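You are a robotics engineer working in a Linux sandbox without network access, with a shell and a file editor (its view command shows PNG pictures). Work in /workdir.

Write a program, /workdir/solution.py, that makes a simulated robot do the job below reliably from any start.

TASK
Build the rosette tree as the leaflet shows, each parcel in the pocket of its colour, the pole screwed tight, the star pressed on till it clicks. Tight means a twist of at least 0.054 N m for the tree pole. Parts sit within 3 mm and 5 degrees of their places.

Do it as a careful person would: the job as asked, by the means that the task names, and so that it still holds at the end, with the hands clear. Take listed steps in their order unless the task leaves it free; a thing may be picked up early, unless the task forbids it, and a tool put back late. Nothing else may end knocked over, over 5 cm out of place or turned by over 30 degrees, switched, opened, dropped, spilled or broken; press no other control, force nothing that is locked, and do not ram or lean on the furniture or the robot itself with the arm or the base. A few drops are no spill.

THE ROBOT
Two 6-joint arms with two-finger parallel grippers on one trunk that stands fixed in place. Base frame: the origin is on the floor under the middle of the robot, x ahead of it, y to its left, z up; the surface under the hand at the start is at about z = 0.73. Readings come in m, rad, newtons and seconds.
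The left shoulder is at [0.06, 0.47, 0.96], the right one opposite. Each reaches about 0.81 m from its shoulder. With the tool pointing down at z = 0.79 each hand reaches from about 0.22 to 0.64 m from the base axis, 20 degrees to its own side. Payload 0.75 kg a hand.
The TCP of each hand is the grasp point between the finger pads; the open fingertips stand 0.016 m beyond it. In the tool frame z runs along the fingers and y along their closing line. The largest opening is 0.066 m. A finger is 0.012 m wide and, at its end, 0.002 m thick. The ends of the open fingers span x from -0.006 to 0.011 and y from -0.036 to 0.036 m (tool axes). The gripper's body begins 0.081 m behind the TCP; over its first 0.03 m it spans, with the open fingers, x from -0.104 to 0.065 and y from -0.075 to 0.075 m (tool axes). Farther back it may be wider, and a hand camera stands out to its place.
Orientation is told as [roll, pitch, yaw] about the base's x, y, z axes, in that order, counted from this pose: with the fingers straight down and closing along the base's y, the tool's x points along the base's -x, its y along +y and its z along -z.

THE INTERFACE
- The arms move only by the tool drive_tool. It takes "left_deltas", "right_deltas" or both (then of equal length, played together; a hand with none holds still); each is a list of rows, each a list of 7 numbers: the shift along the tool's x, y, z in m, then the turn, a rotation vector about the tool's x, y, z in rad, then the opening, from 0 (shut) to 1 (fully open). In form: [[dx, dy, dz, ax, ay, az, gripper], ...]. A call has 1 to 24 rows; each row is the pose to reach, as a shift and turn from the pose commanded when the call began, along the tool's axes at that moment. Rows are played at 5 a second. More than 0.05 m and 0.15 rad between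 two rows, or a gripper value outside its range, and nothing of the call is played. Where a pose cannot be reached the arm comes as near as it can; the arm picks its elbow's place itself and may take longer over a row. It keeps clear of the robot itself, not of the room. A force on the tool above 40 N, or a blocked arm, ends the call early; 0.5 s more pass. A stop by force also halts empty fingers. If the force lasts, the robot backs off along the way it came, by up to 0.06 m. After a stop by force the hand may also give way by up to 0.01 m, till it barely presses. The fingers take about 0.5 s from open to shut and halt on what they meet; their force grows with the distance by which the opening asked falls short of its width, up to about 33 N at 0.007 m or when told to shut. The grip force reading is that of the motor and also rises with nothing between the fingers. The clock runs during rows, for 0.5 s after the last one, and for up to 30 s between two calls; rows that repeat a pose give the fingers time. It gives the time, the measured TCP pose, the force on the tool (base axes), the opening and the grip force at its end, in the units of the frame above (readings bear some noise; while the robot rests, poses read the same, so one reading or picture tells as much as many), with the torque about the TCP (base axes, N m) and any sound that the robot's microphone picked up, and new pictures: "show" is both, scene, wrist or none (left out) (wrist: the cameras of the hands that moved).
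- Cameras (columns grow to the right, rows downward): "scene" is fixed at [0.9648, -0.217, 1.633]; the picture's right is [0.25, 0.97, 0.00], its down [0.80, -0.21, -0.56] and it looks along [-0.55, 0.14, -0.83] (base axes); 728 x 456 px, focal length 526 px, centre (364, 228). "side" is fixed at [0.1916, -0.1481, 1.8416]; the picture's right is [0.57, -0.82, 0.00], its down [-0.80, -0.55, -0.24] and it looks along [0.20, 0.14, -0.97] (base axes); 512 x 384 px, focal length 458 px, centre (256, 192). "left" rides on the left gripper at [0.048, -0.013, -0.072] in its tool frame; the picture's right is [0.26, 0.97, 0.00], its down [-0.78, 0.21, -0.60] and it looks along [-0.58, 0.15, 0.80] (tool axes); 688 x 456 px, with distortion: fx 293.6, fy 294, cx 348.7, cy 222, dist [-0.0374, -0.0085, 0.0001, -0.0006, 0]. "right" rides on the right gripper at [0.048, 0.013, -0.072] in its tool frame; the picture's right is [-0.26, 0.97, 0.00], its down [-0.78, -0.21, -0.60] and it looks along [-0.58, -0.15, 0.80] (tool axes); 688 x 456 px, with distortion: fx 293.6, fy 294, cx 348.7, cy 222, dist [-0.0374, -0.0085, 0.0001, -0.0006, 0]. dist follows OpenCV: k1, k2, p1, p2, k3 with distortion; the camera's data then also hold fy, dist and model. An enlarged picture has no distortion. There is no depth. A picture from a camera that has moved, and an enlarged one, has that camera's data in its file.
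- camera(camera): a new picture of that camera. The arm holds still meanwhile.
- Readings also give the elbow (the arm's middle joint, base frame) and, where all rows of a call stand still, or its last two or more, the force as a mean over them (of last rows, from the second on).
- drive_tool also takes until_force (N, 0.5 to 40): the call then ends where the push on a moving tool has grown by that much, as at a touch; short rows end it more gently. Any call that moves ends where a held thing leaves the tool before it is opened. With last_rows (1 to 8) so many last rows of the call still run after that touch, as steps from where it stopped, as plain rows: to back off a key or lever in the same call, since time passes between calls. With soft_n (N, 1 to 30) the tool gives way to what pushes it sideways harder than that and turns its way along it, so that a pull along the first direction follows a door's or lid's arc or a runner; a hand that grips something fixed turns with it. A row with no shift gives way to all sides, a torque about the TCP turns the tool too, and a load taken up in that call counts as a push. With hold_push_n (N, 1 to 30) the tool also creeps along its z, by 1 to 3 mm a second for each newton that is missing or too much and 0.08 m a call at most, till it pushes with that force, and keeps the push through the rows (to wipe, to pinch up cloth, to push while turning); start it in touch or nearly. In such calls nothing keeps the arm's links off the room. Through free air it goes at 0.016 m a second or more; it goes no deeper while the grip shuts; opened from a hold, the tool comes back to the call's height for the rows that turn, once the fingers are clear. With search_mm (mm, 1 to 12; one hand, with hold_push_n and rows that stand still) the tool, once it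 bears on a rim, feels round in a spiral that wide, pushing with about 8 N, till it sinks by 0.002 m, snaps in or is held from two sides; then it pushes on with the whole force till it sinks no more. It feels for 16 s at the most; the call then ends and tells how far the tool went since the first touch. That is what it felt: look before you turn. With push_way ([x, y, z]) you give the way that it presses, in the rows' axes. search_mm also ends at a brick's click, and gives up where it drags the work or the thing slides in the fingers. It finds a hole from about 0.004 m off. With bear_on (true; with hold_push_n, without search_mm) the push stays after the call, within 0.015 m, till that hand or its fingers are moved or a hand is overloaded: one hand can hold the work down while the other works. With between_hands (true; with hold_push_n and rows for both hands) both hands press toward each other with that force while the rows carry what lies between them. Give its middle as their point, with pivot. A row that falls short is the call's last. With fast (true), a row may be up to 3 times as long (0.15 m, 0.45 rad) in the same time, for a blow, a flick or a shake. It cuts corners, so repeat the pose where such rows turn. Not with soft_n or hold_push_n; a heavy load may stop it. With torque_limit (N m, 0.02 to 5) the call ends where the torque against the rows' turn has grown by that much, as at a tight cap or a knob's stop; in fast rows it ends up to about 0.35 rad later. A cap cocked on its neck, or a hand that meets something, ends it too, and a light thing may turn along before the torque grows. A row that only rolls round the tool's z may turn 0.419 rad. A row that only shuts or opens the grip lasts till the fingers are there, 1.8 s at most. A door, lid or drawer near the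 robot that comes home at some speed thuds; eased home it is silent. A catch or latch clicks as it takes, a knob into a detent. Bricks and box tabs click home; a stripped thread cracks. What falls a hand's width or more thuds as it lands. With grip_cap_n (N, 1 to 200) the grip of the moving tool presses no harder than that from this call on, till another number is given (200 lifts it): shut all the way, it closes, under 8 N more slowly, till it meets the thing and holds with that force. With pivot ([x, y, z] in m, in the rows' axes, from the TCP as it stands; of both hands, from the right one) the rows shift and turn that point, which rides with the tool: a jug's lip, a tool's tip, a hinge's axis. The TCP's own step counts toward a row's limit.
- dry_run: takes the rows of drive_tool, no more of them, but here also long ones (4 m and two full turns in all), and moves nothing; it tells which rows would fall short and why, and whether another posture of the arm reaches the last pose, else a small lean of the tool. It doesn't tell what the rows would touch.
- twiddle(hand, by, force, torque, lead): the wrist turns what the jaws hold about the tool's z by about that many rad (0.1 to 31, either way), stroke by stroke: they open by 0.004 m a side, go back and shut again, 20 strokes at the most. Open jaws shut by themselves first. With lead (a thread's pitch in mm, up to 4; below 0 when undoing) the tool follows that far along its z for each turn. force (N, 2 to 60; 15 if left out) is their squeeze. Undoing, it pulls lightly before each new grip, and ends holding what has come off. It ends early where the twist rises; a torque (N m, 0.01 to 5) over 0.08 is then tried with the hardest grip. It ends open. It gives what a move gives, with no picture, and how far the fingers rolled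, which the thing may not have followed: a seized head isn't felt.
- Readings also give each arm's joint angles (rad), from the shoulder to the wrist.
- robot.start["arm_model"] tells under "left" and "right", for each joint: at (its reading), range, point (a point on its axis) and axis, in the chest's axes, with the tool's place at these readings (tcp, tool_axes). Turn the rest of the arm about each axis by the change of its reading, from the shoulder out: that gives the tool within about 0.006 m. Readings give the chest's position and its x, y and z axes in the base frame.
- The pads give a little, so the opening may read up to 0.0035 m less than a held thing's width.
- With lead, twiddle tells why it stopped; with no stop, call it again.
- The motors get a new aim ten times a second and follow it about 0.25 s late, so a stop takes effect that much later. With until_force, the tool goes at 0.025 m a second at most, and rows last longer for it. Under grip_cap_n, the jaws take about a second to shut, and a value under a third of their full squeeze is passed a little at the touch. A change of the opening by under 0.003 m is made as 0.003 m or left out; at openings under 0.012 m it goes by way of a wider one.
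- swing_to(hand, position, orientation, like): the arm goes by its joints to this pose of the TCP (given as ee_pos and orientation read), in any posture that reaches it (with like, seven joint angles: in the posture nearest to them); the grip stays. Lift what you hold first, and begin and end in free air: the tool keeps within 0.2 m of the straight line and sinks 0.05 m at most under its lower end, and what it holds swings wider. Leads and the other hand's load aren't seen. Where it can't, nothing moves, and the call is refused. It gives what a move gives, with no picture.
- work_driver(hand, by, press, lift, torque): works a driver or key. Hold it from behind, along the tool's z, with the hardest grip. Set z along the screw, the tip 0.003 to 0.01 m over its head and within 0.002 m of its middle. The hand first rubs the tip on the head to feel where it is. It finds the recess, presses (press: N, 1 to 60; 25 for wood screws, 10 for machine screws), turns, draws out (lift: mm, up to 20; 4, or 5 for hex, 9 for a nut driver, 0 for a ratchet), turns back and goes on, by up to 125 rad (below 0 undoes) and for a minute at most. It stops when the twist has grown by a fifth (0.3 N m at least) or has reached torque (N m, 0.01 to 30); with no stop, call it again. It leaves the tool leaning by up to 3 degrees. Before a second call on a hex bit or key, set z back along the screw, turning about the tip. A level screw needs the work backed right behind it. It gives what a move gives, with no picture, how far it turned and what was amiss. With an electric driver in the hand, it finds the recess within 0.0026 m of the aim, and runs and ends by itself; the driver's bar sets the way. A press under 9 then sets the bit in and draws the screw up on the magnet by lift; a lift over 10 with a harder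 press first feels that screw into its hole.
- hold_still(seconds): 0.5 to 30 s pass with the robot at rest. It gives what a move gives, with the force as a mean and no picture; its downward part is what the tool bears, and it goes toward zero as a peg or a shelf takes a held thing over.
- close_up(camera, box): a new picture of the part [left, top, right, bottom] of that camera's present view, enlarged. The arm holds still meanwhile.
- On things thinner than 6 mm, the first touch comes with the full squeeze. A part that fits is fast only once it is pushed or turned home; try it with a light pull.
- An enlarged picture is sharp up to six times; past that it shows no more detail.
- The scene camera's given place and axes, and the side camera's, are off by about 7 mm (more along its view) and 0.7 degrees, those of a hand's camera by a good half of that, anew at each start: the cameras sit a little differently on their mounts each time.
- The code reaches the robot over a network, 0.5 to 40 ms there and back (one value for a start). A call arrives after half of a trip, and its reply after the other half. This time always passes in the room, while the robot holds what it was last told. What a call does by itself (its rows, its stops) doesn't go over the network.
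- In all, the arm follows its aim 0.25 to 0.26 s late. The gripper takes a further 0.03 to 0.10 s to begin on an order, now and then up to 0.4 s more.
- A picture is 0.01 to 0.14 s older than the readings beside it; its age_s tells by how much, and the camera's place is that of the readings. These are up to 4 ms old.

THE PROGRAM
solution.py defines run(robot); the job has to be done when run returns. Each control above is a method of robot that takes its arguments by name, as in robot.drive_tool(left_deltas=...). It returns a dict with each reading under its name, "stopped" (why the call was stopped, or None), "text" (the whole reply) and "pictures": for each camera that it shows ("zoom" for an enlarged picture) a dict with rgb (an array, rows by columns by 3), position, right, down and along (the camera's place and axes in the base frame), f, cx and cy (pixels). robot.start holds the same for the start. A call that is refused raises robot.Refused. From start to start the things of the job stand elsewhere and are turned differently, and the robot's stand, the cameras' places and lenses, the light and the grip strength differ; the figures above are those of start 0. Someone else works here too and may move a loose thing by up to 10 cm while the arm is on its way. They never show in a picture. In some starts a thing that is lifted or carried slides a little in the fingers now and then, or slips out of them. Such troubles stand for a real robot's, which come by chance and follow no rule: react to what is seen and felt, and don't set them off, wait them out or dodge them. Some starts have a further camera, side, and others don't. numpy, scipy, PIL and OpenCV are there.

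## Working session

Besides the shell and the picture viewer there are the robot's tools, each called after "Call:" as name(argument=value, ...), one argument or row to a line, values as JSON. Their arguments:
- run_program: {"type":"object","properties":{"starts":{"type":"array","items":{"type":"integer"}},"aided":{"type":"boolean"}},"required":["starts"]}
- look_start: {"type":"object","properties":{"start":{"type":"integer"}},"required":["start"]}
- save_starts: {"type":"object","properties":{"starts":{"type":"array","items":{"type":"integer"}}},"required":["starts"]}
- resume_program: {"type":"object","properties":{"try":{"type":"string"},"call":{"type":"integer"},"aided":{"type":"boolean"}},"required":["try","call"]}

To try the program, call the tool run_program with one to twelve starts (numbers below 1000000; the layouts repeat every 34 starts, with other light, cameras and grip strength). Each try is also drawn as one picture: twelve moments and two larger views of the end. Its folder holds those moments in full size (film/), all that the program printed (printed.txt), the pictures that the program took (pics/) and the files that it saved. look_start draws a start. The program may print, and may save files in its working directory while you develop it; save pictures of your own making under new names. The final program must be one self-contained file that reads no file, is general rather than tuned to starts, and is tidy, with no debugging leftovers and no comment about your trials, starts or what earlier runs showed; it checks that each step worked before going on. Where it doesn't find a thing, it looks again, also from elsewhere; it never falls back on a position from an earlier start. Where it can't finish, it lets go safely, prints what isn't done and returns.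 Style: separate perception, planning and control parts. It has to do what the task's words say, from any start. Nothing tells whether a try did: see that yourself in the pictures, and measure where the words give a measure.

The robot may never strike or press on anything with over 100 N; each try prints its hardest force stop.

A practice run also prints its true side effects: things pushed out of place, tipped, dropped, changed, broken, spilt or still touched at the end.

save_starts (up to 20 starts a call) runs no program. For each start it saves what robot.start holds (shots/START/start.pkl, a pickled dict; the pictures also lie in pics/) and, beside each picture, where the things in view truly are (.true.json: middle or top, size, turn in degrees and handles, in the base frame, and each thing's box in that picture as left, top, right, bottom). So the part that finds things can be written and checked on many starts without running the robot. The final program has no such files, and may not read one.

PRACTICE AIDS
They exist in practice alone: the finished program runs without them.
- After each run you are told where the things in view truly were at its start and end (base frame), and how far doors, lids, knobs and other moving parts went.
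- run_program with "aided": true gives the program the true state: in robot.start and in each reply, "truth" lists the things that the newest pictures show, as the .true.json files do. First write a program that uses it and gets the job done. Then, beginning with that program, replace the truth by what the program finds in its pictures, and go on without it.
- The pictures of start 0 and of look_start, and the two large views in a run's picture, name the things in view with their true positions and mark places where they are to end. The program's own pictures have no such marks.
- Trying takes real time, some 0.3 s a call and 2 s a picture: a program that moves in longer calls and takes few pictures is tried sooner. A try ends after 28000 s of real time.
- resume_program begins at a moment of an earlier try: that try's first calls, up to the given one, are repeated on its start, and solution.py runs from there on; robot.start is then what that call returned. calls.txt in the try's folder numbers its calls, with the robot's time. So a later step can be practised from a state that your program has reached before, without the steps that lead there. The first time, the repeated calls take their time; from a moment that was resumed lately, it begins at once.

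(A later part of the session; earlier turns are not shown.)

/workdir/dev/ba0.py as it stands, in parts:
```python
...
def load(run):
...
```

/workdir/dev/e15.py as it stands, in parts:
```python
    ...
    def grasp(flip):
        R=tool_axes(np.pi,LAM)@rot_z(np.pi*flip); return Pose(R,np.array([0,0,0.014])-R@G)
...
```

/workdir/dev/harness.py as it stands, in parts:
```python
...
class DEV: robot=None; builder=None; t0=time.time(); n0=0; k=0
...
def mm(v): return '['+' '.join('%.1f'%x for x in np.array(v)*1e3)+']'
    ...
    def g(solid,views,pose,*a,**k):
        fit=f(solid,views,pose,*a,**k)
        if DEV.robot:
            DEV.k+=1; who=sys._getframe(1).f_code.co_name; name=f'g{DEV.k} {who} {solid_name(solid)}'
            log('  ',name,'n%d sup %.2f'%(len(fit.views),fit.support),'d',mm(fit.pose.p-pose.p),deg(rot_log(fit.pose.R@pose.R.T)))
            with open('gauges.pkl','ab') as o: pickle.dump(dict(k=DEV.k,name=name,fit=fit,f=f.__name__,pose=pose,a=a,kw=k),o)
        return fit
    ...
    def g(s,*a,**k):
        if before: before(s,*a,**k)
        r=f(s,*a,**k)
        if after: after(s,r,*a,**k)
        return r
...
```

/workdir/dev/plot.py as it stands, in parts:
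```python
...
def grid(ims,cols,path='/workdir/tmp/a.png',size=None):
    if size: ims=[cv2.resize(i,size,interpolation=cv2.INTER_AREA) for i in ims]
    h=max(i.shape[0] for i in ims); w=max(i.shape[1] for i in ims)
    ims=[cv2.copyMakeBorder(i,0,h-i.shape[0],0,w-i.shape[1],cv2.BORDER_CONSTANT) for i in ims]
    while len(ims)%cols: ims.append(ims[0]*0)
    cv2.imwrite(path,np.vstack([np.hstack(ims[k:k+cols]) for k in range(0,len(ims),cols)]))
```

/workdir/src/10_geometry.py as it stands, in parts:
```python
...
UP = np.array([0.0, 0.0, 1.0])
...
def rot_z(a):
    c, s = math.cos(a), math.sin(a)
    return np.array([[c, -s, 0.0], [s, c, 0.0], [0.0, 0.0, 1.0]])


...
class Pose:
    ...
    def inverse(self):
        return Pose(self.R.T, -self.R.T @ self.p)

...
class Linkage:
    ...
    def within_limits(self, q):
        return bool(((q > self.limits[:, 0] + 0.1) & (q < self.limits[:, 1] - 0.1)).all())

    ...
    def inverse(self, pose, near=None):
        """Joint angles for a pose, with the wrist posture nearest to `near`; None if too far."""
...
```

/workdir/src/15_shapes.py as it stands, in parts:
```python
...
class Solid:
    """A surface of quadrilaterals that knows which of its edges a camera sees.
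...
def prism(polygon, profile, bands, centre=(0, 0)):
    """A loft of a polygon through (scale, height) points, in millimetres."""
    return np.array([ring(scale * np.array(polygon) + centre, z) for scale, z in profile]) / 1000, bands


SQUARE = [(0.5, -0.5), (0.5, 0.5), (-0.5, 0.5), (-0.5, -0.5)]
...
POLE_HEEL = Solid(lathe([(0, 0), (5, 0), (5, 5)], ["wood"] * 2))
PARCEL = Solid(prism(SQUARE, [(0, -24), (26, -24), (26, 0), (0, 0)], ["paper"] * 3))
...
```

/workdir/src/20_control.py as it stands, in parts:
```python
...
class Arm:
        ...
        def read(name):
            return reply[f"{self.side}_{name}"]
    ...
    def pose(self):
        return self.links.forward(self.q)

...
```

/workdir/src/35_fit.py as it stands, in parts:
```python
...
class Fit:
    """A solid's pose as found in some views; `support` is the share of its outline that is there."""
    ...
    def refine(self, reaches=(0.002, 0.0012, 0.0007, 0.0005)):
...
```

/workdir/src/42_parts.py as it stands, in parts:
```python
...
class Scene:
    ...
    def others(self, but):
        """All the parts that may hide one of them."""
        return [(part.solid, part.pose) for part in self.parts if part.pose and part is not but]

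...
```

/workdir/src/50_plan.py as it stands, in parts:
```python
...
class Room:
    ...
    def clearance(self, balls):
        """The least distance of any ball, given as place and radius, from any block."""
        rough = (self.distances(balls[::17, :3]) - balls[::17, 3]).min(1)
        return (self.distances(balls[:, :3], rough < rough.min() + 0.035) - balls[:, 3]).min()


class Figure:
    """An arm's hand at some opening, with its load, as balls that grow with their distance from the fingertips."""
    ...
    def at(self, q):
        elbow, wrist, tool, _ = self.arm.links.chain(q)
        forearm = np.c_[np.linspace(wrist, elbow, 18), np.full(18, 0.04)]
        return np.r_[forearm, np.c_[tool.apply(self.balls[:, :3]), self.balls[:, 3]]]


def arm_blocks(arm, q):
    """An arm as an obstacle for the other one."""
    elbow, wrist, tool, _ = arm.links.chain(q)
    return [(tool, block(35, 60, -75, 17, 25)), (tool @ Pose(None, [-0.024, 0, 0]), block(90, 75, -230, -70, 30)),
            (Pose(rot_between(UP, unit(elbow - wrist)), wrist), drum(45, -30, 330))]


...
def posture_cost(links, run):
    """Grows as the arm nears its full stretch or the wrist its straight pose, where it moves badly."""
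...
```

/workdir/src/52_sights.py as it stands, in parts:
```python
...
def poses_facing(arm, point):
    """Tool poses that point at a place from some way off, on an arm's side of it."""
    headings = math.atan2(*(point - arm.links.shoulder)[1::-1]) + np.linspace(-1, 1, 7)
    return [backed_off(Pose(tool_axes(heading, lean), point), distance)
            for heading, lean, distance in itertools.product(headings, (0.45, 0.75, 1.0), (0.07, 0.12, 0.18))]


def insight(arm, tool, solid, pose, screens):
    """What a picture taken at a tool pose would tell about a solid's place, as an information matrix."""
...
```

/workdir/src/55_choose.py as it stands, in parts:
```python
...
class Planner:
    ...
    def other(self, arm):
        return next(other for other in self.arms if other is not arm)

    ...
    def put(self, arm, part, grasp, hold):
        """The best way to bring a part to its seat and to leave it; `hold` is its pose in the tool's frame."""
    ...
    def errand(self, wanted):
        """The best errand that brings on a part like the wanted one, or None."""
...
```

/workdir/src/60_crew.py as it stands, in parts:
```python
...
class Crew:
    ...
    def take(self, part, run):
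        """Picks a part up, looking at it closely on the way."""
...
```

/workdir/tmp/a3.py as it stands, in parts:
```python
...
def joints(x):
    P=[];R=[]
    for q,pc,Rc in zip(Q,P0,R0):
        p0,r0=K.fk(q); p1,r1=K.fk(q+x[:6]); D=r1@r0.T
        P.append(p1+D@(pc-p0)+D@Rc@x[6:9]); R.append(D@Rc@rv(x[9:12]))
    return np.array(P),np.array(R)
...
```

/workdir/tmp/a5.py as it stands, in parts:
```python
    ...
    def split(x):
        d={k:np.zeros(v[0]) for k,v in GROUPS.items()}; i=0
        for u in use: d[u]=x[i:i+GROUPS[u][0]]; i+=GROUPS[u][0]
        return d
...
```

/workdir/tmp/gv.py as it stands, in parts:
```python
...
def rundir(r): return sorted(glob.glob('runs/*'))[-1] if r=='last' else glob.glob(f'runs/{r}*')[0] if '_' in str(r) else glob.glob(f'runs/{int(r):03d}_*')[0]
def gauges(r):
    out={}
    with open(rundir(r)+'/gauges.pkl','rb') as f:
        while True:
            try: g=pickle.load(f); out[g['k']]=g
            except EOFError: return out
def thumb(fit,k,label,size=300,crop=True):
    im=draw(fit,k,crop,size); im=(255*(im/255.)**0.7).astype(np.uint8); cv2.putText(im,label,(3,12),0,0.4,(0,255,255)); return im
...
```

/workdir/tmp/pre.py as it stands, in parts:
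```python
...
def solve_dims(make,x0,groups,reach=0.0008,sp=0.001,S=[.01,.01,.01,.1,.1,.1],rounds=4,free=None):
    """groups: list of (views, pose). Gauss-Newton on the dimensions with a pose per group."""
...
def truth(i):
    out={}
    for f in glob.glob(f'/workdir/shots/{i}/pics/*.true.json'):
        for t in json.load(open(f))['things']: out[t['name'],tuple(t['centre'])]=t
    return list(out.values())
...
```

View /workdir/runs/040_start1/film.png

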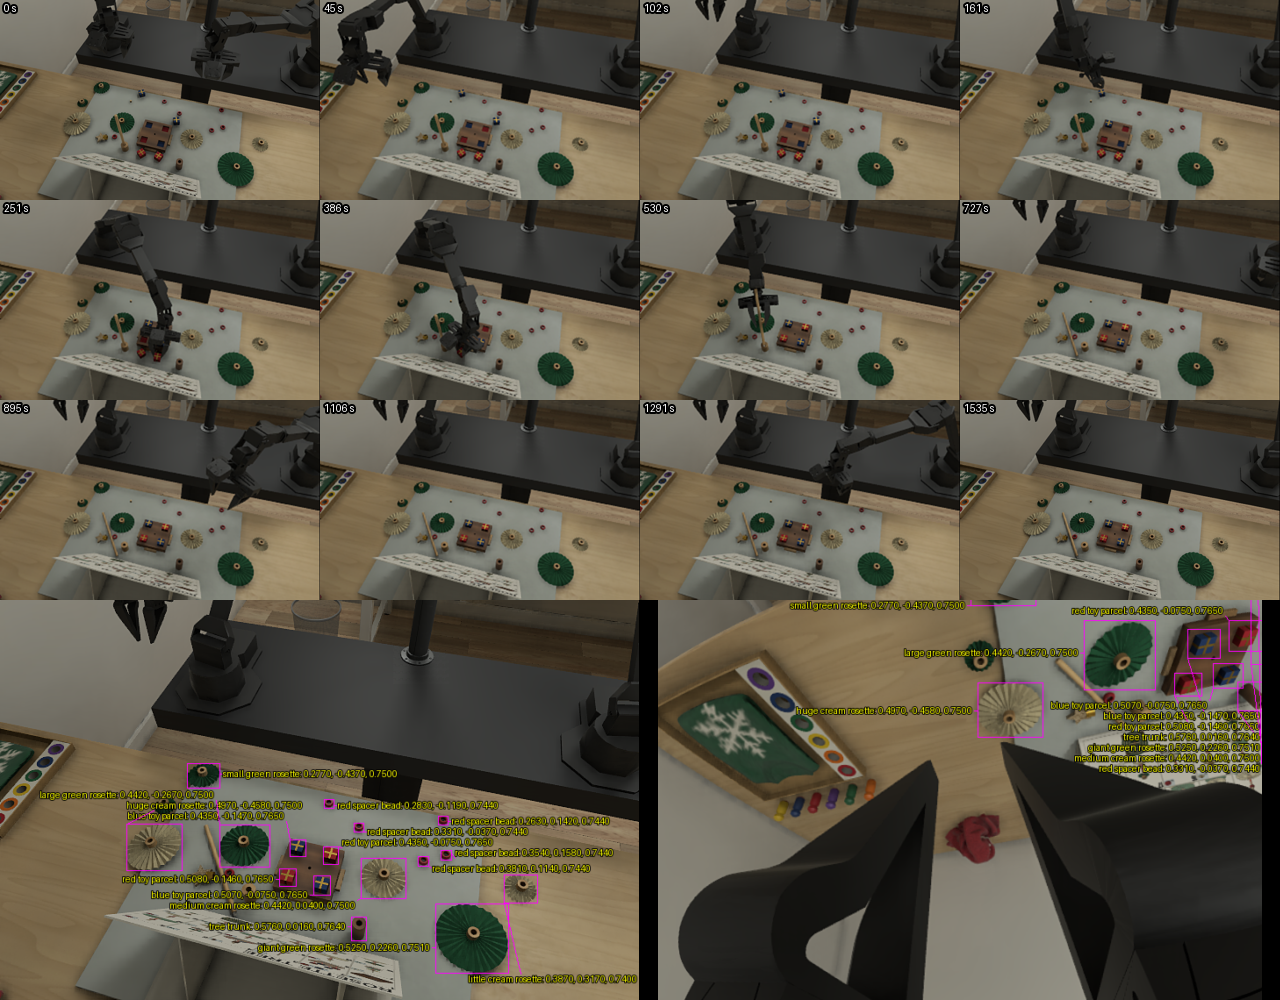

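```bash
cd /workdir && cat tmp/r1.py; cat tmp/gv.py; sed -n '/^#191 /,/^#326 /p' runs/040_start5/log.txt | head -60 | cut -c1-110
```

```text
exec(open('tmp/gv.py').read())
b,_,_=pickle.load(open(rundir(36)+'/state_529.pkl','rb'))
want=b.scene.loose()[0]; e=b.planner.errand(want); run=e.take; arm=run.arm; part=e.part
arm.motor=run.joints[0]-arm.offsets; arm.part=part; arm.hold=run.grasp.pose.inverse(); part.pose=None; arm.width=0.02
put=b.planner.put(arm,part,run.grasp,arm.hold); print(put.cost,put.joints.round(2)); print(arm.q)
pole=b.scene.pole
level_with_top = put.poses[3].shifted(UP * (pole.pose.p[2] - put.poses[3].p[2]))
clear = 1000 * part.radius + 20
tools = poses_around(level_with_top, (0, clear / 2, clear, clear + 25), (-clear, -30, 0, 30, clear), (-18, 5, 30))
room=b.planner.room(arm)
stops = vantages(arm, room, tools, put.joints[0], (POLE_TOP, pole.pose), b.scene.others(pole))
fig=Figure(arm,arm.width,True)
for q in [arm.q]+stops: print(q,mm(arm.links.forward(q).p),room.clearance(fig.at(q)))
print(mm(pole.pose.p), mm(b.scene.leaflet.p))
for a,c in zip([arm.q]+stops,stops+[put.joints[0]]):
    t=time.time()
    try: print(route(fig,room,a,c),time.time()-t)
    except Trouble as x: print(x)
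    print([round(room.clearance(fig.at(a+(c-a)*k/12))*1e3) for k in range(13)])
exec(open('tmp/pre.py').read()); exec(open('dev/harness.py').read())
def rundir(r): return sorted(glob.glob('runs/*'))[-1] if r=='last' else glob.glob(f'runs/{r}*')[0] if '_' in str(r) else glob.glob(f'runs/{int(r):03d}_*')[0]
def gauges(r):
    out={}
    with open(rundir(r)+'/gauges.pkl','rb') as f:
        while True:
            try: g=pickle.load(f); out[g['k']]=g
            except EOFError: return out
def thumb(fit,k,label,size=300,crop=True):
    im=draw(fit,k,crop,size); im=(255*(im/255.)**0.7).astype(np.uint8); cv2.putText(im,label,(3,12),0,0.4,(0,255,255)); return im
if sys.argv[0].endswith('gv.py'):
    # usage: gv.py run cols size ks...
    G=gauges(sys.argv[1]); ims=[]
    ks=[k for a in sys.argv[4:] for k in (range(int(a.split('-')[0]),int(a.split('-')[-1])+1) if a[0].isdigit() else [k for k in G if a in G[k]['name']]) if k in G]
    for k in ks:
        f=G[k]['fit']
        for j in range(len(f.views)): ims.append(thumb(f,j,G[k]['name'].replace('check_','')+' %.2f'%f.support,int(sys.argv[3]),not os.environ.get('FULL')))
    grid(ims,int(sys.argv[2]))
#191 231s    grip 0.0254 6.9
#194 235s    g19 check_held PARCEL n1 sup 0.72 d [0.4 0.4 0.0] [1.4 1.7 0.4]
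#198 240s    g20 check_held PARCEL n1 sup 0.77 d [-0.7 -0.3 0.5] [0.4 -0.1 -0.2]
#201 243s    g21 check_held PARCEL n1 sup 0.81 d [0.0 0.1 -0.7] [-2.3 0.4 0.2]
#201 244s    g22 check_base BASE n1 sup 0.89 d [-0.8 -0.2 -0.0] [0.1 0.1 0.0]
#202 247s       nudge [0.3 -0.8 0.9] F [14.3 12.1 -6.6]
#203 248s       nudge [0.5 -0.1 1.3] F [2.9 2.3 3.7]
#204 249s       nudge [-0.2 0.1 0.1] F [-1.7 -0.9  3.3]
#206 251s    g23 check_held PARCEL n1 sup 0.96 d [-0.1 -0.2 0.4] [-0.4 0.6 -0.3]
#206 252s    g24 check_base BASE n1 sup 0.93 d [0.1 -0.1 0.1] [0.0 0.1 0.0]
#207 254s       nudge [0.4 -0.1 -0.3] F [11.7 10.4 -6.7]
#208 256s       nudge [0.3 -0.3 1.0] F [13.8 11.5 -6.3]
#209 257s       nudge [-0.9 -1.3 -1.1] F [-0.9 -0.5  3. ]
#210 258s       nudge [-1.0 -0.7 -0.8] F [-13.1 -10.4   3.7]
#211 259s       nudge [0.6 -0.3 0.5] F [-6.5 -5.9 -2.5]
#212 260s       nudge [-0.4 0.2 -0.2] F [2.9 2.7 4.2]
#214 261s    g25 check_held PARCEL n1 sup 0.80 d [0.4 -0.2 -1.1] [-2.1 -0.1 -0.1]
#214 263s    g26 check_base BASE n1 sup 0.93 d [0.3 -0.3 -0.2] [-0.0 -0.0 0.0]
#215 265s       nudge [0.5 -0.3 -0.3] F [11.1  9.7 -6.5]
#216 266s       nudge [-0.2 -0.7 0.5] F [14.3 11.3 -6.4]
#217 267s       nudge [-1.0 -0.9 -0.8] F [2.4 2.2 3.9]
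#218 268s       nudge [0.4 0.8 1.0] F [ 3.2  3.2 -7.3]
#219 269s       nudge [-0.4 -1.5 -1.4] F [4.2 3.1 4.3]
#220 270s       nudge [-2.0 -1.3 -1.3] F [-6.2 -4.7 -3.3]
#221 271s       nudge [0.6 0.2 0.8] F [-6.4 -5.5 -1.4]
#223 273s    g27 check_held PARCEL n1 sup 0.74 d [-0.2 0.3 0.7] [2.5 -0.4 0.2]
#223 275s    g28 check_base BASE n1 sup 0.90 d [-0.4 0.1 0.0] [0.1 -0.0 -0.0]
#224 277s       nudge [-0.3 -2.2 -0.3] F [-12.5 -10.2   2.2]
#225 279s       nudge [-0.1 -0.5 -0.3] F [-12.4  -9.7   3.5]
#226 280s       nudge [0.5 0.5 0.4] F [-12.2 -10.3   1.8]
#227 282s       nudge [-1.0 -1.0 -1.3] F [-9.3 -8.2  3.1]
#228 283s       nudge [0.1 0.5 0.5] F [ 5.1  4.5 -5.9]
#229 284s       nudge [-0.3 0.1 -0.7] F [ 9.   6.6 -0.8]
#230 285s       nudge [1.0 0.6 1.0] F [-7.9 -5.8 -2.8]
#232 287s    g29 check_held PARCEL n1 sup 0.76 d [0.2 0.1 -0.0] [-0.1 -0.1 0.0]
#232 289s    g30 check_base BASE n1 sup 0.93 d [0.2 0.2 0.1] [0.0 -0.0 -0.0]
#233 291s       nudge [-0.5 -0.1 1.0] F [13.7 12.1 -6.4]
#234 292s       nudge [0.7 1.1 1.7] F [-11.9  -7.9   5. ]
#235 293s       nudge [0.0 -0.1 0.5] F [3.4 2.1 4. ]
#237 295s    g31 check_held PARCEL n1 sup 0.79 d [-0.2 -0.5 0.3] [-1.7 1.4 -0.6]
#237 296s    g32 check_base BASE n1 sup 0.94 d [0.1 -0.1 -0.1] [-0.0 0.0 0.1]
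#238 299s       nudge [0.4 -0.0 1.0] F [13.4 10.6 -6.5]
#239 300s       nudge [-0.4 -0.3 -1.0] F [1.8 0.5 4.9]
#240 301s       nudge [0.3 -0.5 -1.0] F [-11.6  -9.1   3.4]
#241 302s       nudge [0.1 -0.2 -0.7] F [ 7.7  5.8 -7.1]
#243 304s    g33 check_held PARCEL n1 sup 0.74 d [-0.2 -0.0 -1.0] [-0.4 -1.2 0.4]
#243 305s    g34 check_base BASE n1 sup 0.93 d [-0.4 -0.2 0.1] [0.0 0.0 -0.0]
#244 308s       nudge [-0.8 0.3 0.6] F [-2.  -1.1 -7.2]
#245 310s       nudge [0.4 0.5 1.5] F [-13.1  -9.9   2.7]
#246 311s       nudge [0.7 -0.1 0.4] F [4.5 2.  4.5]
#247 312s       nudge [-0.3 -0.9 0.0] F [-11.2  -8.9   3.1]
#248 313s       nudge [-0.1 -0.6 -0.1] F [-12.   -9.6   2.2]
#249 314s       nudge [0.2 -0.0 -0.2] F [ 0.5  1.4 -0.8]
#251 315s    g35 check_held PARCEL n1 sup 0.77 d [0.4 0.1 0.6] [2.1 -0.2 0.1]
#251 317s    g36 check_base BASE n1 sup 0.90 d [0.4 0.0 -0.0] [-0.0 -0.0 -0.0]
#252 319s       nudge [-0.0 -1.4 -0.7] F [-11.9  -9.7   3.5]
#253 320s       nudge [-0.4 -0.0 -0.7] F [-12.  -10.5   3.2]
#254 321s       nudge [-0.3 0.2 0.2] F [-12.   -9.4   3.2]
#256 322s    g37 check_held PARCEL n1 sup 0.70 d [-0.1 -0.4 0.2] [-2.2 1.7 -0.5]
#256 323s    g38 check_base BASE n1 sup 0.93 d [-0.2 0.2 -0.1] [0.0 0.0 0.0]
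```

```bash
cd /workdir && for s in 4 6; do grep -n "SURVEY\|TROUBLE\|ERRAND" runs/040_start$s/log.txt | head -16 | cut -c1-150; done
```

```text
1:#94 90s SURVEY missing: ['red bead']
2:#94 90s TROUBLE not all parts have been found
3:#190 159s SURVEY missing: []
4:#190 169s ERRAND blue parcel right lean 0.35 cost 0.2 at [319.1 -228.4 746.3] 
43:#246 245s ERRAND red parcel right lean 0.35 cost 0.3 at [276.8 -176.9 746.3] 
78:#297 320s ERRAND blue parcel right lean 0.35 cost 0.3 at [281.2 -123.3 748.0] 
112:#347 393s ERRAND red parcel right lean 0.35 cost 0.5 at [376.8 -164.8 747.2] 
114:#351 396s TROUBLE the red parcel is not where it was seen
115:#451 466s SURVEY missing: []
116:#451 466s ERRAND red parcel right lean 0.35 cost 0.2 at [382.7 -95.2 746.3] 
157:#509 549s ERRAND wooden pole right lean 1.4 cost 0.0 at [556.9 -260.5 750.4] 
168:#535 575s TROUBLE the left arm finds no place to look from
178:#552 603s TROUBLE the wooden pole is not where it was seen
179:#636 661s SURVEY missing: ['wooden pole']
180:#636 661s TROUBLE there is no way to bring the wooden pole
181:#716 717s SURVEY missing: []
1:#94 91s SURVEY missing: ['little cream rosette']
2:#94 91s TROUBLE not all parts have been found
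3:#190 162s SURVEY missing: ['little cream rosette']
4:#190 172s ERRAND red bead right lean 0.65 cost 6.0 at [621.3 -107.0 742.4] spot [350.5 79.5 747.2]
18:#222 229s ERRAND blue parcel right lean 0.35 cost 0.1 at [384.1 -136.7 750.0] 
58:#279 304s ERRAND red parcel right lean 0.35 cost 0.2 at [330.1 -130.0 750.2] 
172:#410 486s ERRAND blue parcel right lean 0.35 cost 0.2 at [350.7 -199.9 750.0] 
199:#454 544s ERRAND red parcel right lean 0.35 cost 0.3 at [418.6 -199.5 749.5] 
243:#516 627s ERRAND wooden pole right lean 1.4 cost 0.0 at [613.3 -258.4 756.0] 
254:#542 656s TROUBLE the left arm finds no place to look from
262:#657 753s SURVEY missing: ['little cream rosette']
263:#657 753s ERRAND wooden pole right lean 1.4 cost 0.0 at [613.4 -255.1 753.8] 
277:#687 790s TROUBLE the left arm finds no place to look from
287:#704 824s TROUBLE the wooden pole is not where it was seen
288:#788 888s SURVEY missing: ['wooden pole', 'little cream rosette']
289:#788 888s TROUBLE there is no way to bring the wooden pole
```

```bash
cd /workdir && sed -n '/^#290 /,/^#326 /p' runs/040_start5/log.txt | cut -c1-110 | tail -42; python3 tmp/gv.py 040_start5 4 320 47 51 53 55 56 57 58
```

```text
#290 375s       nudge [0.5 0.5 2.0] F [1.1 1.9 3.7]
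#291 377s       nudge [-0.3 -1.0 -0.9] F [-6.7 -4.1  5.4]
#292 379s       nudge [0.6 -0.8 -0.8] F [ 9.3  5.6 -6.4]
#293 381s       nudge [-0.3 -0.1 0.2] F [ 5.3  3.8 -7.2]
#295 383s    g47 check_held PARCEL n1 sup 0.56 d [-0.2 -0.2 0.4] [-1.7 1.2 0.4]
#295 385s    g48 check_base BASE n1 sup 0.93 d [0.2 0.1 0.2] [-0.1 -0.0 -0.1]
#296 387s       nudge [2.3 0.5 1.7] F [11.1 11.7 -7.3]
#297 388s       nudge [0.9 0.3 1.0] F [2.4 3.3 4.3]
#298 389s       nudge [0.4 0.5 0.6] F [2.5 0.8 4.8]
#299 391s       nudge [0.5 0.6 0.4] F [5.  4.  6.4]
#300 393s       nudge [0.5 0.1 0.4] F [8.7 5.9 0.7]
#301 395s       nudge [0.2 0.2 0.3] F [ 0.5 -1.9  6.5]
#303 397s    g49 check_held PARCEL n1 sup 0.44 d [-0.2 -0.1 -0.8] [-2.7 2.4 -0.2]
#303 398s    g50 check_base BASE n1 sup 0.89 d [-0.2 0.3 -0.0] [0.1 -0.0 0.0]
#304 402s       nudge [1.5 -0.4 -0.1] F [11.9 10.5 -6.5]
#305 403s       nudge [0.5 0.9 0.4] F [11.3 10.6 -6.5]
#306 404s       nudge [0.1 0.1 -0.9] F [-1.1  0.3  6.3]
#307 406s       nudge [0.4 -1.0 -0.5] F [-3.  -1.7 -8.4]
#308 407s       nudge [0.6 -0.2 0.0] F [ 6.6  3.7 -6.5]
#309 408s       nudge [-0.2 -0.4 -0.5] F [ 5.5  4.5 -1.8]
#310 409s       nudge [-1.4 0.6 -0.4] F [-3.3 -1.6 -1.2]
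#312 410s    g51 check_held PARCEL n1 sup 0.47 d [0.8 -0.2 -2.6] [-1.2 0.3 -0.1]
#312 412s    g52 check_base BASE n1 sup 0.90 d [0.2 0.3 0.2] [0.0 -0.0 -0.0]
#313 414s       nudge [-0.4 0.3 0.6] F [11.   9.5 -7. ]
#314 415s       nudge [0.2 0.7 0.7] F [2.1 2.1 6.3]
#316 417s    g53 check_held PARCEL n1 sup 0.46 d [-0.5 0.1 2.1] [-2.6 0.8 0.4]
#316 418s    g54 check_base BASE n1 sup 0.89 d [-0.0 -0.1 0.2] [-0.0 -0.0 0.0]
#317 422s       nudge [0.4 1.3 0.7] F [10.9 10.2 -7.6]
#318 424s       nudge [0.4 1.8 2.5] F [1.8 1.9 8.4]
#320 426s    g55 check_held PARCEL n1 sup 0.46 d [-0.5 0.1 -2.0] [-1.8 1.1 1.0]
#320 427s    g56 check_base BASE n1 sup 0.94 d [-0.2 -0.2 -0.4] [-0.1 0.0 -0.1]
#321 432s       nudge [0.6 2.5 2.8] F [3.8 4.5 8. ]
#326 438s    g57 check_seated PARCEL n1 sup 0.29 d [1.1 2.3 0.9] [0.6 2.2 -0.1]
```

View /workdir/tmp/a.png

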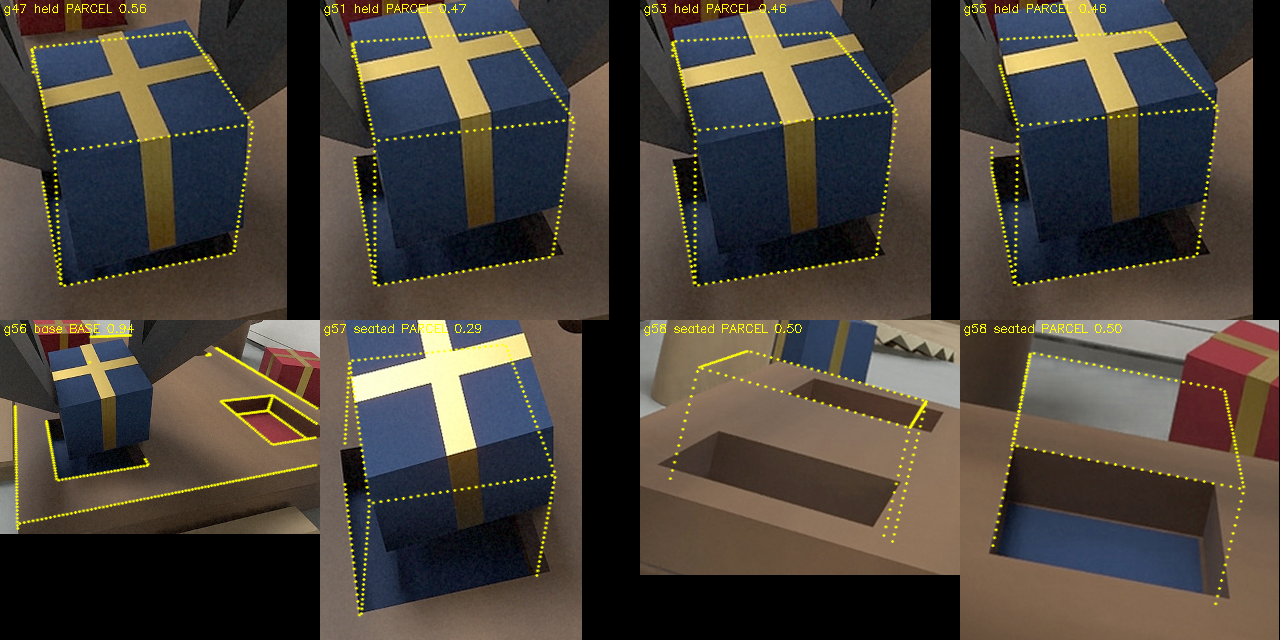

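```bash
cd /workdir && grep -l search_mm dev/*; grep -v nudge runs/040_start5/log.txt | sed -n '/ERRAND wooden/,$p' | grep -v check_base | head -45 | cut -c1-130 | awk '{printf "%s | ", $0} END {print ""}' | sed 's/  */ /g'; cat tmp/pre.py
```

```text
#1112 1473s ERRAND wooden pole right lean 1.4 cost 0.0 at [554.2 -165.4 754.3] | #1117 1479s g176 check_lying POLE n1 sup 0.97 d [0.1 0.1 0.5] [-0.1 -0.2 0.1] | #1122 1484s g177 check_lying POLE n2 sup 0.97 d [-1.9 -0.8 -1.6] [-0.4 0.6 -19.6] | #1128 1490s grip 0.0089 16.6 | #1131 1493s g178 check_held POLE n1 sup 0.76 d [0.0 -0.2 -1.3] [0.1 -0.1 0.0] | #1134 1497s g179 check_held POLE n1 sup 0.86 d [-0.3 0.3 -0.7] [0.4 -0.4 0.0] | #1144 1511s g181 check_hanging_pole POLE_FOOT n2 sup 0.87 d [2.9 -2.1 5.6] [-0.4 0.2 -0.0] | #1155 1534s GAP 8.10 | #1163 1549s GAP 8.40 | #1174 1568s GAP 8.50 | #1182 1582s GAP 8.50 | #1194 1603s GAP 5.70 | #1204 1620s GAP 6.80 | #1212 1634s GAP 3.80 | #1216 1660s GAP 3.50 | #1221 1668s grip 0.0 23.0 | #1225 1675s GAP 3.60 | #1230 1681s grip 0.0 0.1 | #1234 1689s GAP 3.60 | #1239 1695s grip 0.0 0.1 | #1243 1703s GAP 3.50 | #1248 1709s grip 0.001 0.0 | #1252 1718s GAP 3.60 | #1257 1725s grip 0.0 0.1 | #1261 1733s GAP 3.60 | #1266 1740s grip 0.0007 0.0 | #1270 1747s GAP 3.60 | #1275 1754s grip 0.0 22.5 | #1279 1764s GAP 3.60 | #1285 1771s grip 0.0 0.0 | #1289 1779s GAP 3.60 | #1295 1786s grip 0.0 22.8 | #1299 1795s GAP 3.60 | #1304 1801s grip 0.0 0.0 | #1308 1808s GAP 3.60 | #1313 1814s grip 0.0003 0.0 | #1317 1821s GAP 3.60 | #1322 1828s grip 0.0 23.1 | #1326 1834s GAP 3.60 | #1331 1841s grip 0.0 0.1 | #1335 1848s GAP 3.60 | #1340 1855s grip 0.0007 0.1 | #1344 1864s GAP 3.60 | #1350 1871s grip 0.0 18.9 | #1354 1878s GAP 3.60 | 
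import glob
for f in sorted(glob.glob('/workdir/src/*.py')): exec(open(f).read())
exec(open('/workdir/dev/devtools.py').read())
exec(open('/workdir/dev/plot.py').read())
import json
class FakeRobot:
    def __init__(s,i): s.start=pickle.load(open(f'/workdir/shots/{i}/start.pkl','rb'))
def ortho(v,origin,ex,ey,xr,yr,s=4000,step=0.01,gain=1.0,grid_on=True):
    xs=np.arange(xr[0],xr[1],1/s); ys=np.arange(yr[0],yr[1],1/s)
    P=np.array(origin)+xs[None,:,None]*np.array(ex)+ys[:,None,None]*np.array(ey)
    px=v.project(P).astype(np.float32)
    im=cv2.remap(v.rgb[...,::-1],px[...,0],px[...,1],cv2.INTER_CUBIC)
    if gain!=1: im=(255*(im/255.)**(1/gain)).astype(np.uint8)
    im=np.ascontiguousarray(im)
    if grid_on:
        ov=im.copy()
        for x in np.arange(np.ceil(xr[0]/step),xr[1]/step):
            c=int(round((x*step-xr[0])*s)); cv2.line(ov,(c,0),(c,im.shape[0]),(0,255,255) if x else (0,0,255),1)
        for y in np.arange(np.ceil(yr[0]/step),yr[1]/step):
            c=int(round((y*step-yr[0])*s)); cv2.line(ov,(0,c),(im.shape[1],c),(0,255,255) if y else (0,0,255),1)
        im=cv2.addWeighted(im,0.65,ov,0.35,0)
        for x in np.arange(np.ceil(xr[0]/step),xr[1]/step): cv2.putText(im,'%g'%round(x*step*1e3,1),(int((x*step-xr[0])*s)-8,10),0,0.35,(255,255,255))
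        for y in np.arange(np.ceil(yr[0]/step),yr[1]/step): cv2.putText(im,'%g'%round(y*step*1e3,1),(0,int((y*step-yr[0])*s)+3),0,0.35,(255,255,255))
    return im
def tri(vs,pxs):
    A=np.zeros((3,3)); b=np.zeros(3)
    for v,p in zip(vs,pxs):
        r=v.rays([p])[0]; M=np.eye(3)-np.outer(r,r); A+=M; b+=M@v.pose.p
    X=np.linalg.solve(A,b); return X,[np.linalg.norm(v.project(X)-p).round(1) for v,p in zip(vs,pxs)]
def circ(v,pxs,z):
    P=v.onto_level(pxs,z)[:,:2]; s=np.linalg.lstsq(np.c_[2*P,np.ones(len(P))],(P**2).sum(1),rcond=None)[0]
    return s[:2],2e3*np.sqrt(s[2]+s[:2]@s[:2])
def draw(fit,k=0,crop=True,size=460,col=(0,255,255),im=None):
    v=fit.views[k]; e=Edges(fit.solid,fit.pose,v,fit.spacing,fit.screens[k]); im=np.ascontiguousarray(v.rgb[...,::-1])
    lo,hi=(np.maximum(e.pixels.min(0)-25,0).astype(int),np.minimum(e.pixels.max(0)+25,v.size).astype(int)) if crop and len(e.pixels) else (np.zeros(2,int),np.array(v.size))
    s=size/max(hi-lo); im=cv2.resize(im[lo[1]:hi[1],lo[0]:hi[0]],None,fx=s,fy=s,interpolation=cv2.INTER_CUBIC)
    for p in (e.pixels-lo+0.5)*s-0.5: cv2.circle(im,tuple((p*16).astype(int).tolist()),12,col,-1,cv2.LINE_AA,4)
    return np.ascontiguousarray(im[::-1,::-1])
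def tell(n,f): 
    C=np.sqrt(np.diag(np.linalg.inv(f.information))) if hasattr(f,'information') else np.zeros(6)
    print(n,(f.pose.p*1e3).round(2),'tilt',np.degrees(f.pose.R[:2,2]).round(2),'sup %.2f sc %.2f'%(f.support,f.score),'sd',(C[:3]*1e3).round(2),np.degrees(C[3:]).round(1))
def big_set(st):
    fn=f'/workdir/tmp/big{st}.pkl'
    if os.path.exists(fn): return load_views(fn)
    run=f'/workdir/runs/004_start{st}'
    L=pickle.load(open(run+'/log.pkl','rb')); fs=[f for f in sorted(glob.glob(run+'/pics/*.png')) if not f.split('/')[-1].startswith('000')]
    arms={s:Arm(FakeRobot(st),s) for s in('left','right')}; views=[]
    for r,f in zip([r for r in L if r['tag']=='pic'],fs):
        v=View(dict(r['pic'],rgb=cv2.imread(f)[...,::-1]),r['cam']); v.motor=arms[v.side].links.from_readings(r['q']); v.width=0.066; views.append(v)
    pts,m=calibrate(arms,views[::2])
    for v in views: v.pose=arms[v.side].true_camera(v); v.tool=arms[v.side].links.forward(v.motor+arms[v.side].offsets)
    save_views(fn,views,pts=pts,cal={s:np.r_[a.offsets,a.lens_error.p,rot_log(a.lens_error.R)] for s,a in arms.items()}); return load_views(fn)
def solve_dims(make,x0,groups,reach=0.0008,sp=0.001,S=[.01,.01,.01,.1,.1,.1],rounds=4,free=None):
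    """groups: list of (views, pose). Gauss-Newton on the dimensions with a pose per group."""
    x=np.array(x0,float); poses=[p for _,p in groups]; free=range(len(x)) if free is None else free
    for it in range(rounds):
        solid=make(*x); H=np.eye(len(x))*1.0; g=np.zeros(len(x)); alts=[make(*(x+0.01*np.eye(len(x))[k])) for k in range(len(x))]
        for gi,(vs,_) in enumerate(groups):
            f=Fit(solid,vs,poses[gi],S,sp).refine((2*reach,reach,reach)); poses[gi]=f.pose; Js=[];ms=[];ws=[]
            for e in f.edges():
                off,st=e.find(reach); v=e.view
                # nearest model edge for each point
                A,B=[v.project(f.pose.apply(solid.edges[:,k])) for k in(0,1)]; d=B-A
                t=np.clip(((e.pixels[:,None]-A)*d).sum(2)/((d*d).sum(1)+1e-9),0,1); dist=np.linalg.norm(A+t[...,None]*d-e.pixels[:,None],axis=2)
                front=solid.facing(f.pose.inverse().apply(v.pose.p))[solid.sides].sum(1); dist[:,~((front==1)|(solid.sharp&(front==2)))]=1e9
                w=dist.argmin(1); t=t[np.arange(len(w)),w][:,None]
                def px(s): return v.project(f.pose.apply(s.edges[w,0]*(1-t)+s.edges[w,1]*t))
                Jx=np.stack([((px(a)-px(solid))*e.normals).sum(1)/0.01*(k in free) for k,a in enumerate(alts)],1)
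                Js.append(np.c_[np.einsum("nij,nj->ni",e.by_pose,e.normals),Jx]/e.scale[:,None]); m=off/e.scale; ms.append(m)
                ws.append(st*e.weights/np.hypot(0.0002,1/e.scale)**2/(1+(m/np.maximum(0.4*reach,0.7/e.scale))**2)**2)
            J=np.concatenate(Js);m=np.concatenate(ms);w=np.concatenate(ws); N=J.T@(w[:,None]*J); b=J.T@(w*m); Ci=np.linalg.inv(N[:6,:6]+f.prior)
            H+=N[6:,6:]-N[6:,:6]@Ci@N[:6,6:]; g+=b[6:]-N[6:,:6]@Ci@b[:6]
        x+=np.linalg.solve(H,g)
    print('dims',x.round(2),'sd',np.sqrt(np.diag(np.linalg.inv(H))).round(2),[(p.p*1e3).round(1) for p in poses]); return x,poses
def truth(i):
    out={}
    for f in glob.glob(f'/workdir/shots/{i}/pics/*.true.json'):
        for t in json.load(open(f))['things']: out[t['name'],tuple(t['centre'])]=t
    return list(out.values())
def survey(st,run='900'):
    d=load_views(f'/workdir/data/{run}_start{st}/cal.pkl'); A={s:Arm(FakeRobot(st),s) for s in('left','right')}
    for s,a in A.items():
        c=d['cal'][s]; a.offsets=c[:6]; a.lens_error=Pose(rot_exp(c[9:]),c[6:9])
    return A,d['views'],d['pts']
def tracks_of(st,views):
    fn=f'/workdir/tmp/trk{st}.pkl'
    if not os.path.exists(fn): pickle.dump(find_tracks(views),open(fn,'wb'))
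    return pickle.load(open(fn,'rb'))
```

```bash
cd /workdir && cat > tmp/w1.py <<'E'
exec(open('tmp/gv.py').read())
for r,c in [('040_start1',438),('040_start4',509),('040_start6',516)]:
    b,_,_=pickle.load(open(rundir(r)+f'/state_{c}.pkl','rb')); scene=b.scene
    e=b.planner.errand(scene.pole); arm=e.take.arm; part=e.part; grasp=e.take.grasp
    arm.part=part; arm.hold=grasp.pose.inverse(); part.pose=None; arm.width=0.008
    run=b.planner.put(arm,part,grasp,arm.hold); arm.motor=run.joints[0]-arm.offsets
    w=b.planner.other(arm)
    room = b.planner.room(w, [shape for q in run.joints for shape in arm_blocks(run.arm, q)])
    tools = poses_facing(w, scene.base.p + 0.01 * UP)
    print(r,mm(scene.base.p),'strokes',len(run.poses),[round(np.degrees(math.atan2(*p.R[1::-1,2]))) for p in run.poses])
    fig=Figure(w,w.width)
    out=[]
    for t in tools:
        q=w.links.inverse(t)
        if q is None: out.append('X'); continue
        if not w.links.within_limits(q): out.append('L'); continue
        out.append('%.0f/%.0f/%.0f'%(posture_cost(w.links,q[None]),np.trace(insight(w,t,POLE_HEEL,scene.base,scene.others(scene.pole))),room.clearance(fig.at(q))*1e3))
    for k in range(7): print('  ',' '.join(out[9*k:9*k+9]))
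E
python3 tmp/w1.py
```

```text
040_start1 [469.6 -106.9 761.3] strokes 8 [61, 61, 46, 31, 16, 1, -14, -29]
   X X X X X X X X L
   X X X 1/86/-35 0/49/-20 0/29/10 0/88/-21 0/50/0 0/30/34
   L 1/48/-60 0/29/-49 0/86/-57 0/49/-58 0/29/-29 0/88/-46 0/50/-33 0/30/-2
   2/83/-63 1/48/-73 0/29/-66 1/85/-64 1/49/-79 1/30/-73 3/0/-58 2/6/-66 1/7/-56
   L 1/48/-78 0/29/-65 0/85/-83 0/49/-78 0/29/-76 0/8/-73 0/24/-74 0/21/-58
   X X X 1/85/-81 0/49/-78 0/29/-74 0/88/-75 0/50/-78 0/30/-59
   X X X X X X X X L
040_start4 [470.6 -160.0 757.4] strokes 8 [45, 45, 30, 15, 0, -15, -30, -45]
   X X X X X X X X X
   X X X X L 1/32/-15 L 0/55/-23 0/32/10
   X X X 1/96/-56 0/54/-79 0/31/-60 0/99/-53 0/55/-60 0/32/-40
   X X inf/31/-69 0/97/-78 0/54/-78 0/32/-71 inf/0/-74 4/3/-75 2/5/-56
   X X X 1/96/-80 0/54/-77 0/31/-77 0/0/-74 0/9/-76 0/15/-57
   X X X X L 1/31/-75 L 0/55/-77 0/32/-56
   X X X X X X X X X
040_start6 [527.7 -155.1 759.3] strokes 8 [46, 46, 31, 16, 1, -14, -29, -45]
   X X X X X X X X X
   X X X X X L X L 0/28/4
   X X X X 1/45/-77 0/28/-66 L 0/46/-61 0/28/-48
   X X X L 0/45/-76 0/27/-76 inf/0/-74 inf/1/-78 inf/2/-57
   X X X X 1/45/-78 0/28/-76 L 0/8/-77 0/13/-57
   X X X X X L X L 0/28/-58
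   X X X X X X X X X
```

```bash
cd /workdir && cat > tmp/rb.py <<'E'
exec(open('tmp/gv.py').read())
def make(w,o,t,s,h):
    cross=[p for k in range(4) for p in (np.array([(s/2+o,-w),(s/2+o,w),(w,w)])@rot_z(k*np.pi/2)[:2,:2].T)]
    return Solid(prism(SQUARE, [(0, -h), (s, -h), (s, 0), (0, 0)], ["paper"] * 3), prism(cross,[(1,-h),(1,t),(0,t)],["ribbon"]*2))
if __name__=='__main__':
  for r in ['040_start1','040_start4','040_start6']:
    G=gauges(r); groups=[(g['fit'].views,g['fit'].pose) for g in G.values() if 'lying PARCEL' in g['name'] and len(g['fit'].views)==2 and g['fit'].support>0.6]
    print(r,len(groups)); x,poses=solve_dims(make,[2.3,0.15,0.15,26,24],groups,free=[0,1,2,4])
  ims=[]
  for vs,p in zip([g[0] for g in groups],poses):
    f=Fit(make(*x),vs,p,[.01]*3+[.1]*3).refine(); ims+=[thumb(f,k,'%.2f'%f.support,320) for k in range(2)]
  grid(ims,4)
E
python3 tmp/rb.py | cut -c1-120
```

```text
040_start1 6
dims [ 2.09  0.09  0.26 26.   22.59] sd [0.01 0.02 0.02 1.   0.06] [array([378. , -37.7, 763.4]), array([ 268.7, -232.4,
040_start4 4
dims [ 2.05  0.09  0.22 26.   22.48] sd [0.01 0.02 0.03 1.   0.06] [array([ 319.5, -226.9,  760.7]), array([ 275.1, -177
040_start6 4
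dims [ 2.07  0.1   0.24 26.   22.62] sd [0.01 0.02 0.03 1.   0.06] [array([ 384.3, -136.3,  762. ]), array([ 328.8, -129
```

View /workdir/tmp/a.png

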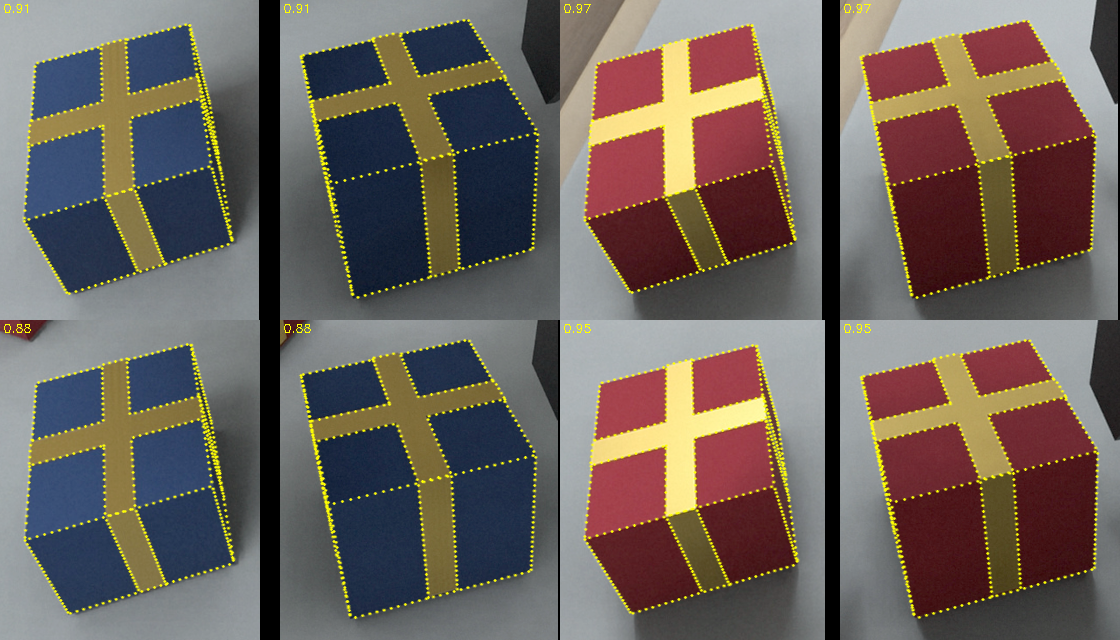

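```bash
cd /workdir && python3 - <<'E'
exec(open('tmp/rb.py').read().split("if __name__")[0])
print([t for t in truth(0) if 'parcel' in t['name']][0])
for r in ['040_start1','040_start4','040_start6','040_start5']:
    G=gauges(r); groups=[(g['fit'].views,g['fit'].pose) for g in G.values() if 'lying PARCEL' in g['name'] and len(g['fit'].views)==2 and g['fit'].support>0.6]
    import io,contextlib
    with contextlib.redirect_stdout(io.StringIO()): x,poses=solve_dims(make,[2.07,0.1,0.24,26,22.6],groups,rounds=6)
    print(r,x.round(2),[round(p.p[2]*1e3,1) for p in poses])
E
```

```text
{'name': 'red toy parcel', 'centre': [0.318, -0.072, 0.751], 'size': [0.026, 0.026, 0.024], 'yaw': -155.0, 'tilt': 0, 'foot_top_z': [0.739, 0.763], 'box': [128, -14, 181, 29]}
040_start1 [ 2.09  0.11  0.24 25.88 22.42] [np.float64(763.5), np.float64(763.7), np.float64(763.4), np.float64(763.1), np.float64(763.6), np.float64(763.4)]
040_start4 [ 2.05  0.09  0.21 26.01 22.43] [np.float64(760.7), np.float64(760.9), np.float64(761.9), np.float64(760.7)]
040_start6 [ 2.08  0.07  0.24 26.09 22.52] [np.float64(761.9), np.float64(762.1), np.float64(761.8), np.float64(761.7)]
040_start5 [ 2.05  0.09  0.21 26.08 22.44] [np.float64(763.0), np.float64(764.1), np.float64(760.8), np.float64(762.1), np.float64(763.9)]
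```

```bash
cd /workdir && python3 - <<'E'
exec(open('tmp/gv.py').read())
G=gauges('040_start5'); ims=[]
for v in G[58]['fit'].views: ims.append((255*(v.rgb[::-1,::-1,::-1]/255.)**0.6).astype(np.uint8))
cv2.imwrite('tmp/a.png',np.hstack(ims))
E
```

```text
(no output)
```

View /workdir/tmp/a.png

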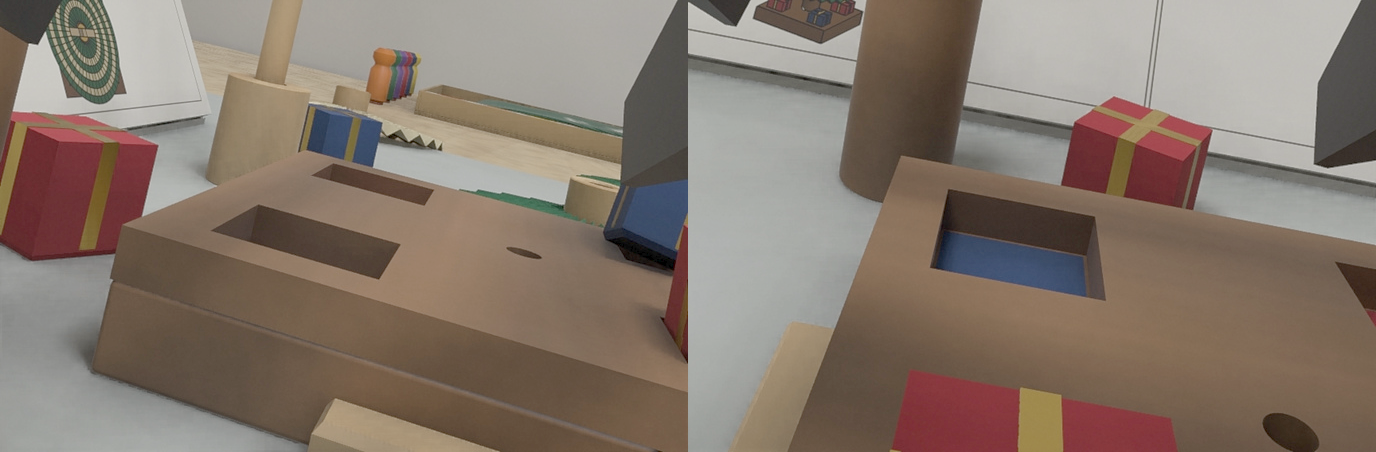

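```bash
cd /workdir && python3 - <<'E'
exec(open('tmp/gv.py').read())
def make(w,o,t,s,h,c):
    cross=[p for k in range(4) for p in (np.array([(s/2+o,-w),(s/2+o,w),(w,w)])@rot_z(k*np.pi/2)[:2,:2].T)]
    return Solid(prism(SQUARE, [(0, -24), (s-2*c, -24), (s, -h), (s, 0), (0, 0)], ["paper"] * 4), prism(cross,[(1,-h),(1,t),(0,t)],["ribbon"]*2))
G=gauges('040_start5'); v=G[58]['fit'].views[0]
im=(255*(v.rgb[::-1,::-1,::-1]/255.)**0.5).astype(np.uint8)
a=cv2.resize(im[190:280,0:160],None,fx=4,fy=4,interpolation=cv2.INTER_CUBIC); b=cv2.resize(im[200:290,590:688],None,fx=4,fy=4,interpolation=cv2.INTER_CUBIC)
cv2.imwrite('tmp/a.png',np.hstack([a,b]))
E
```

```text
(no output)
```

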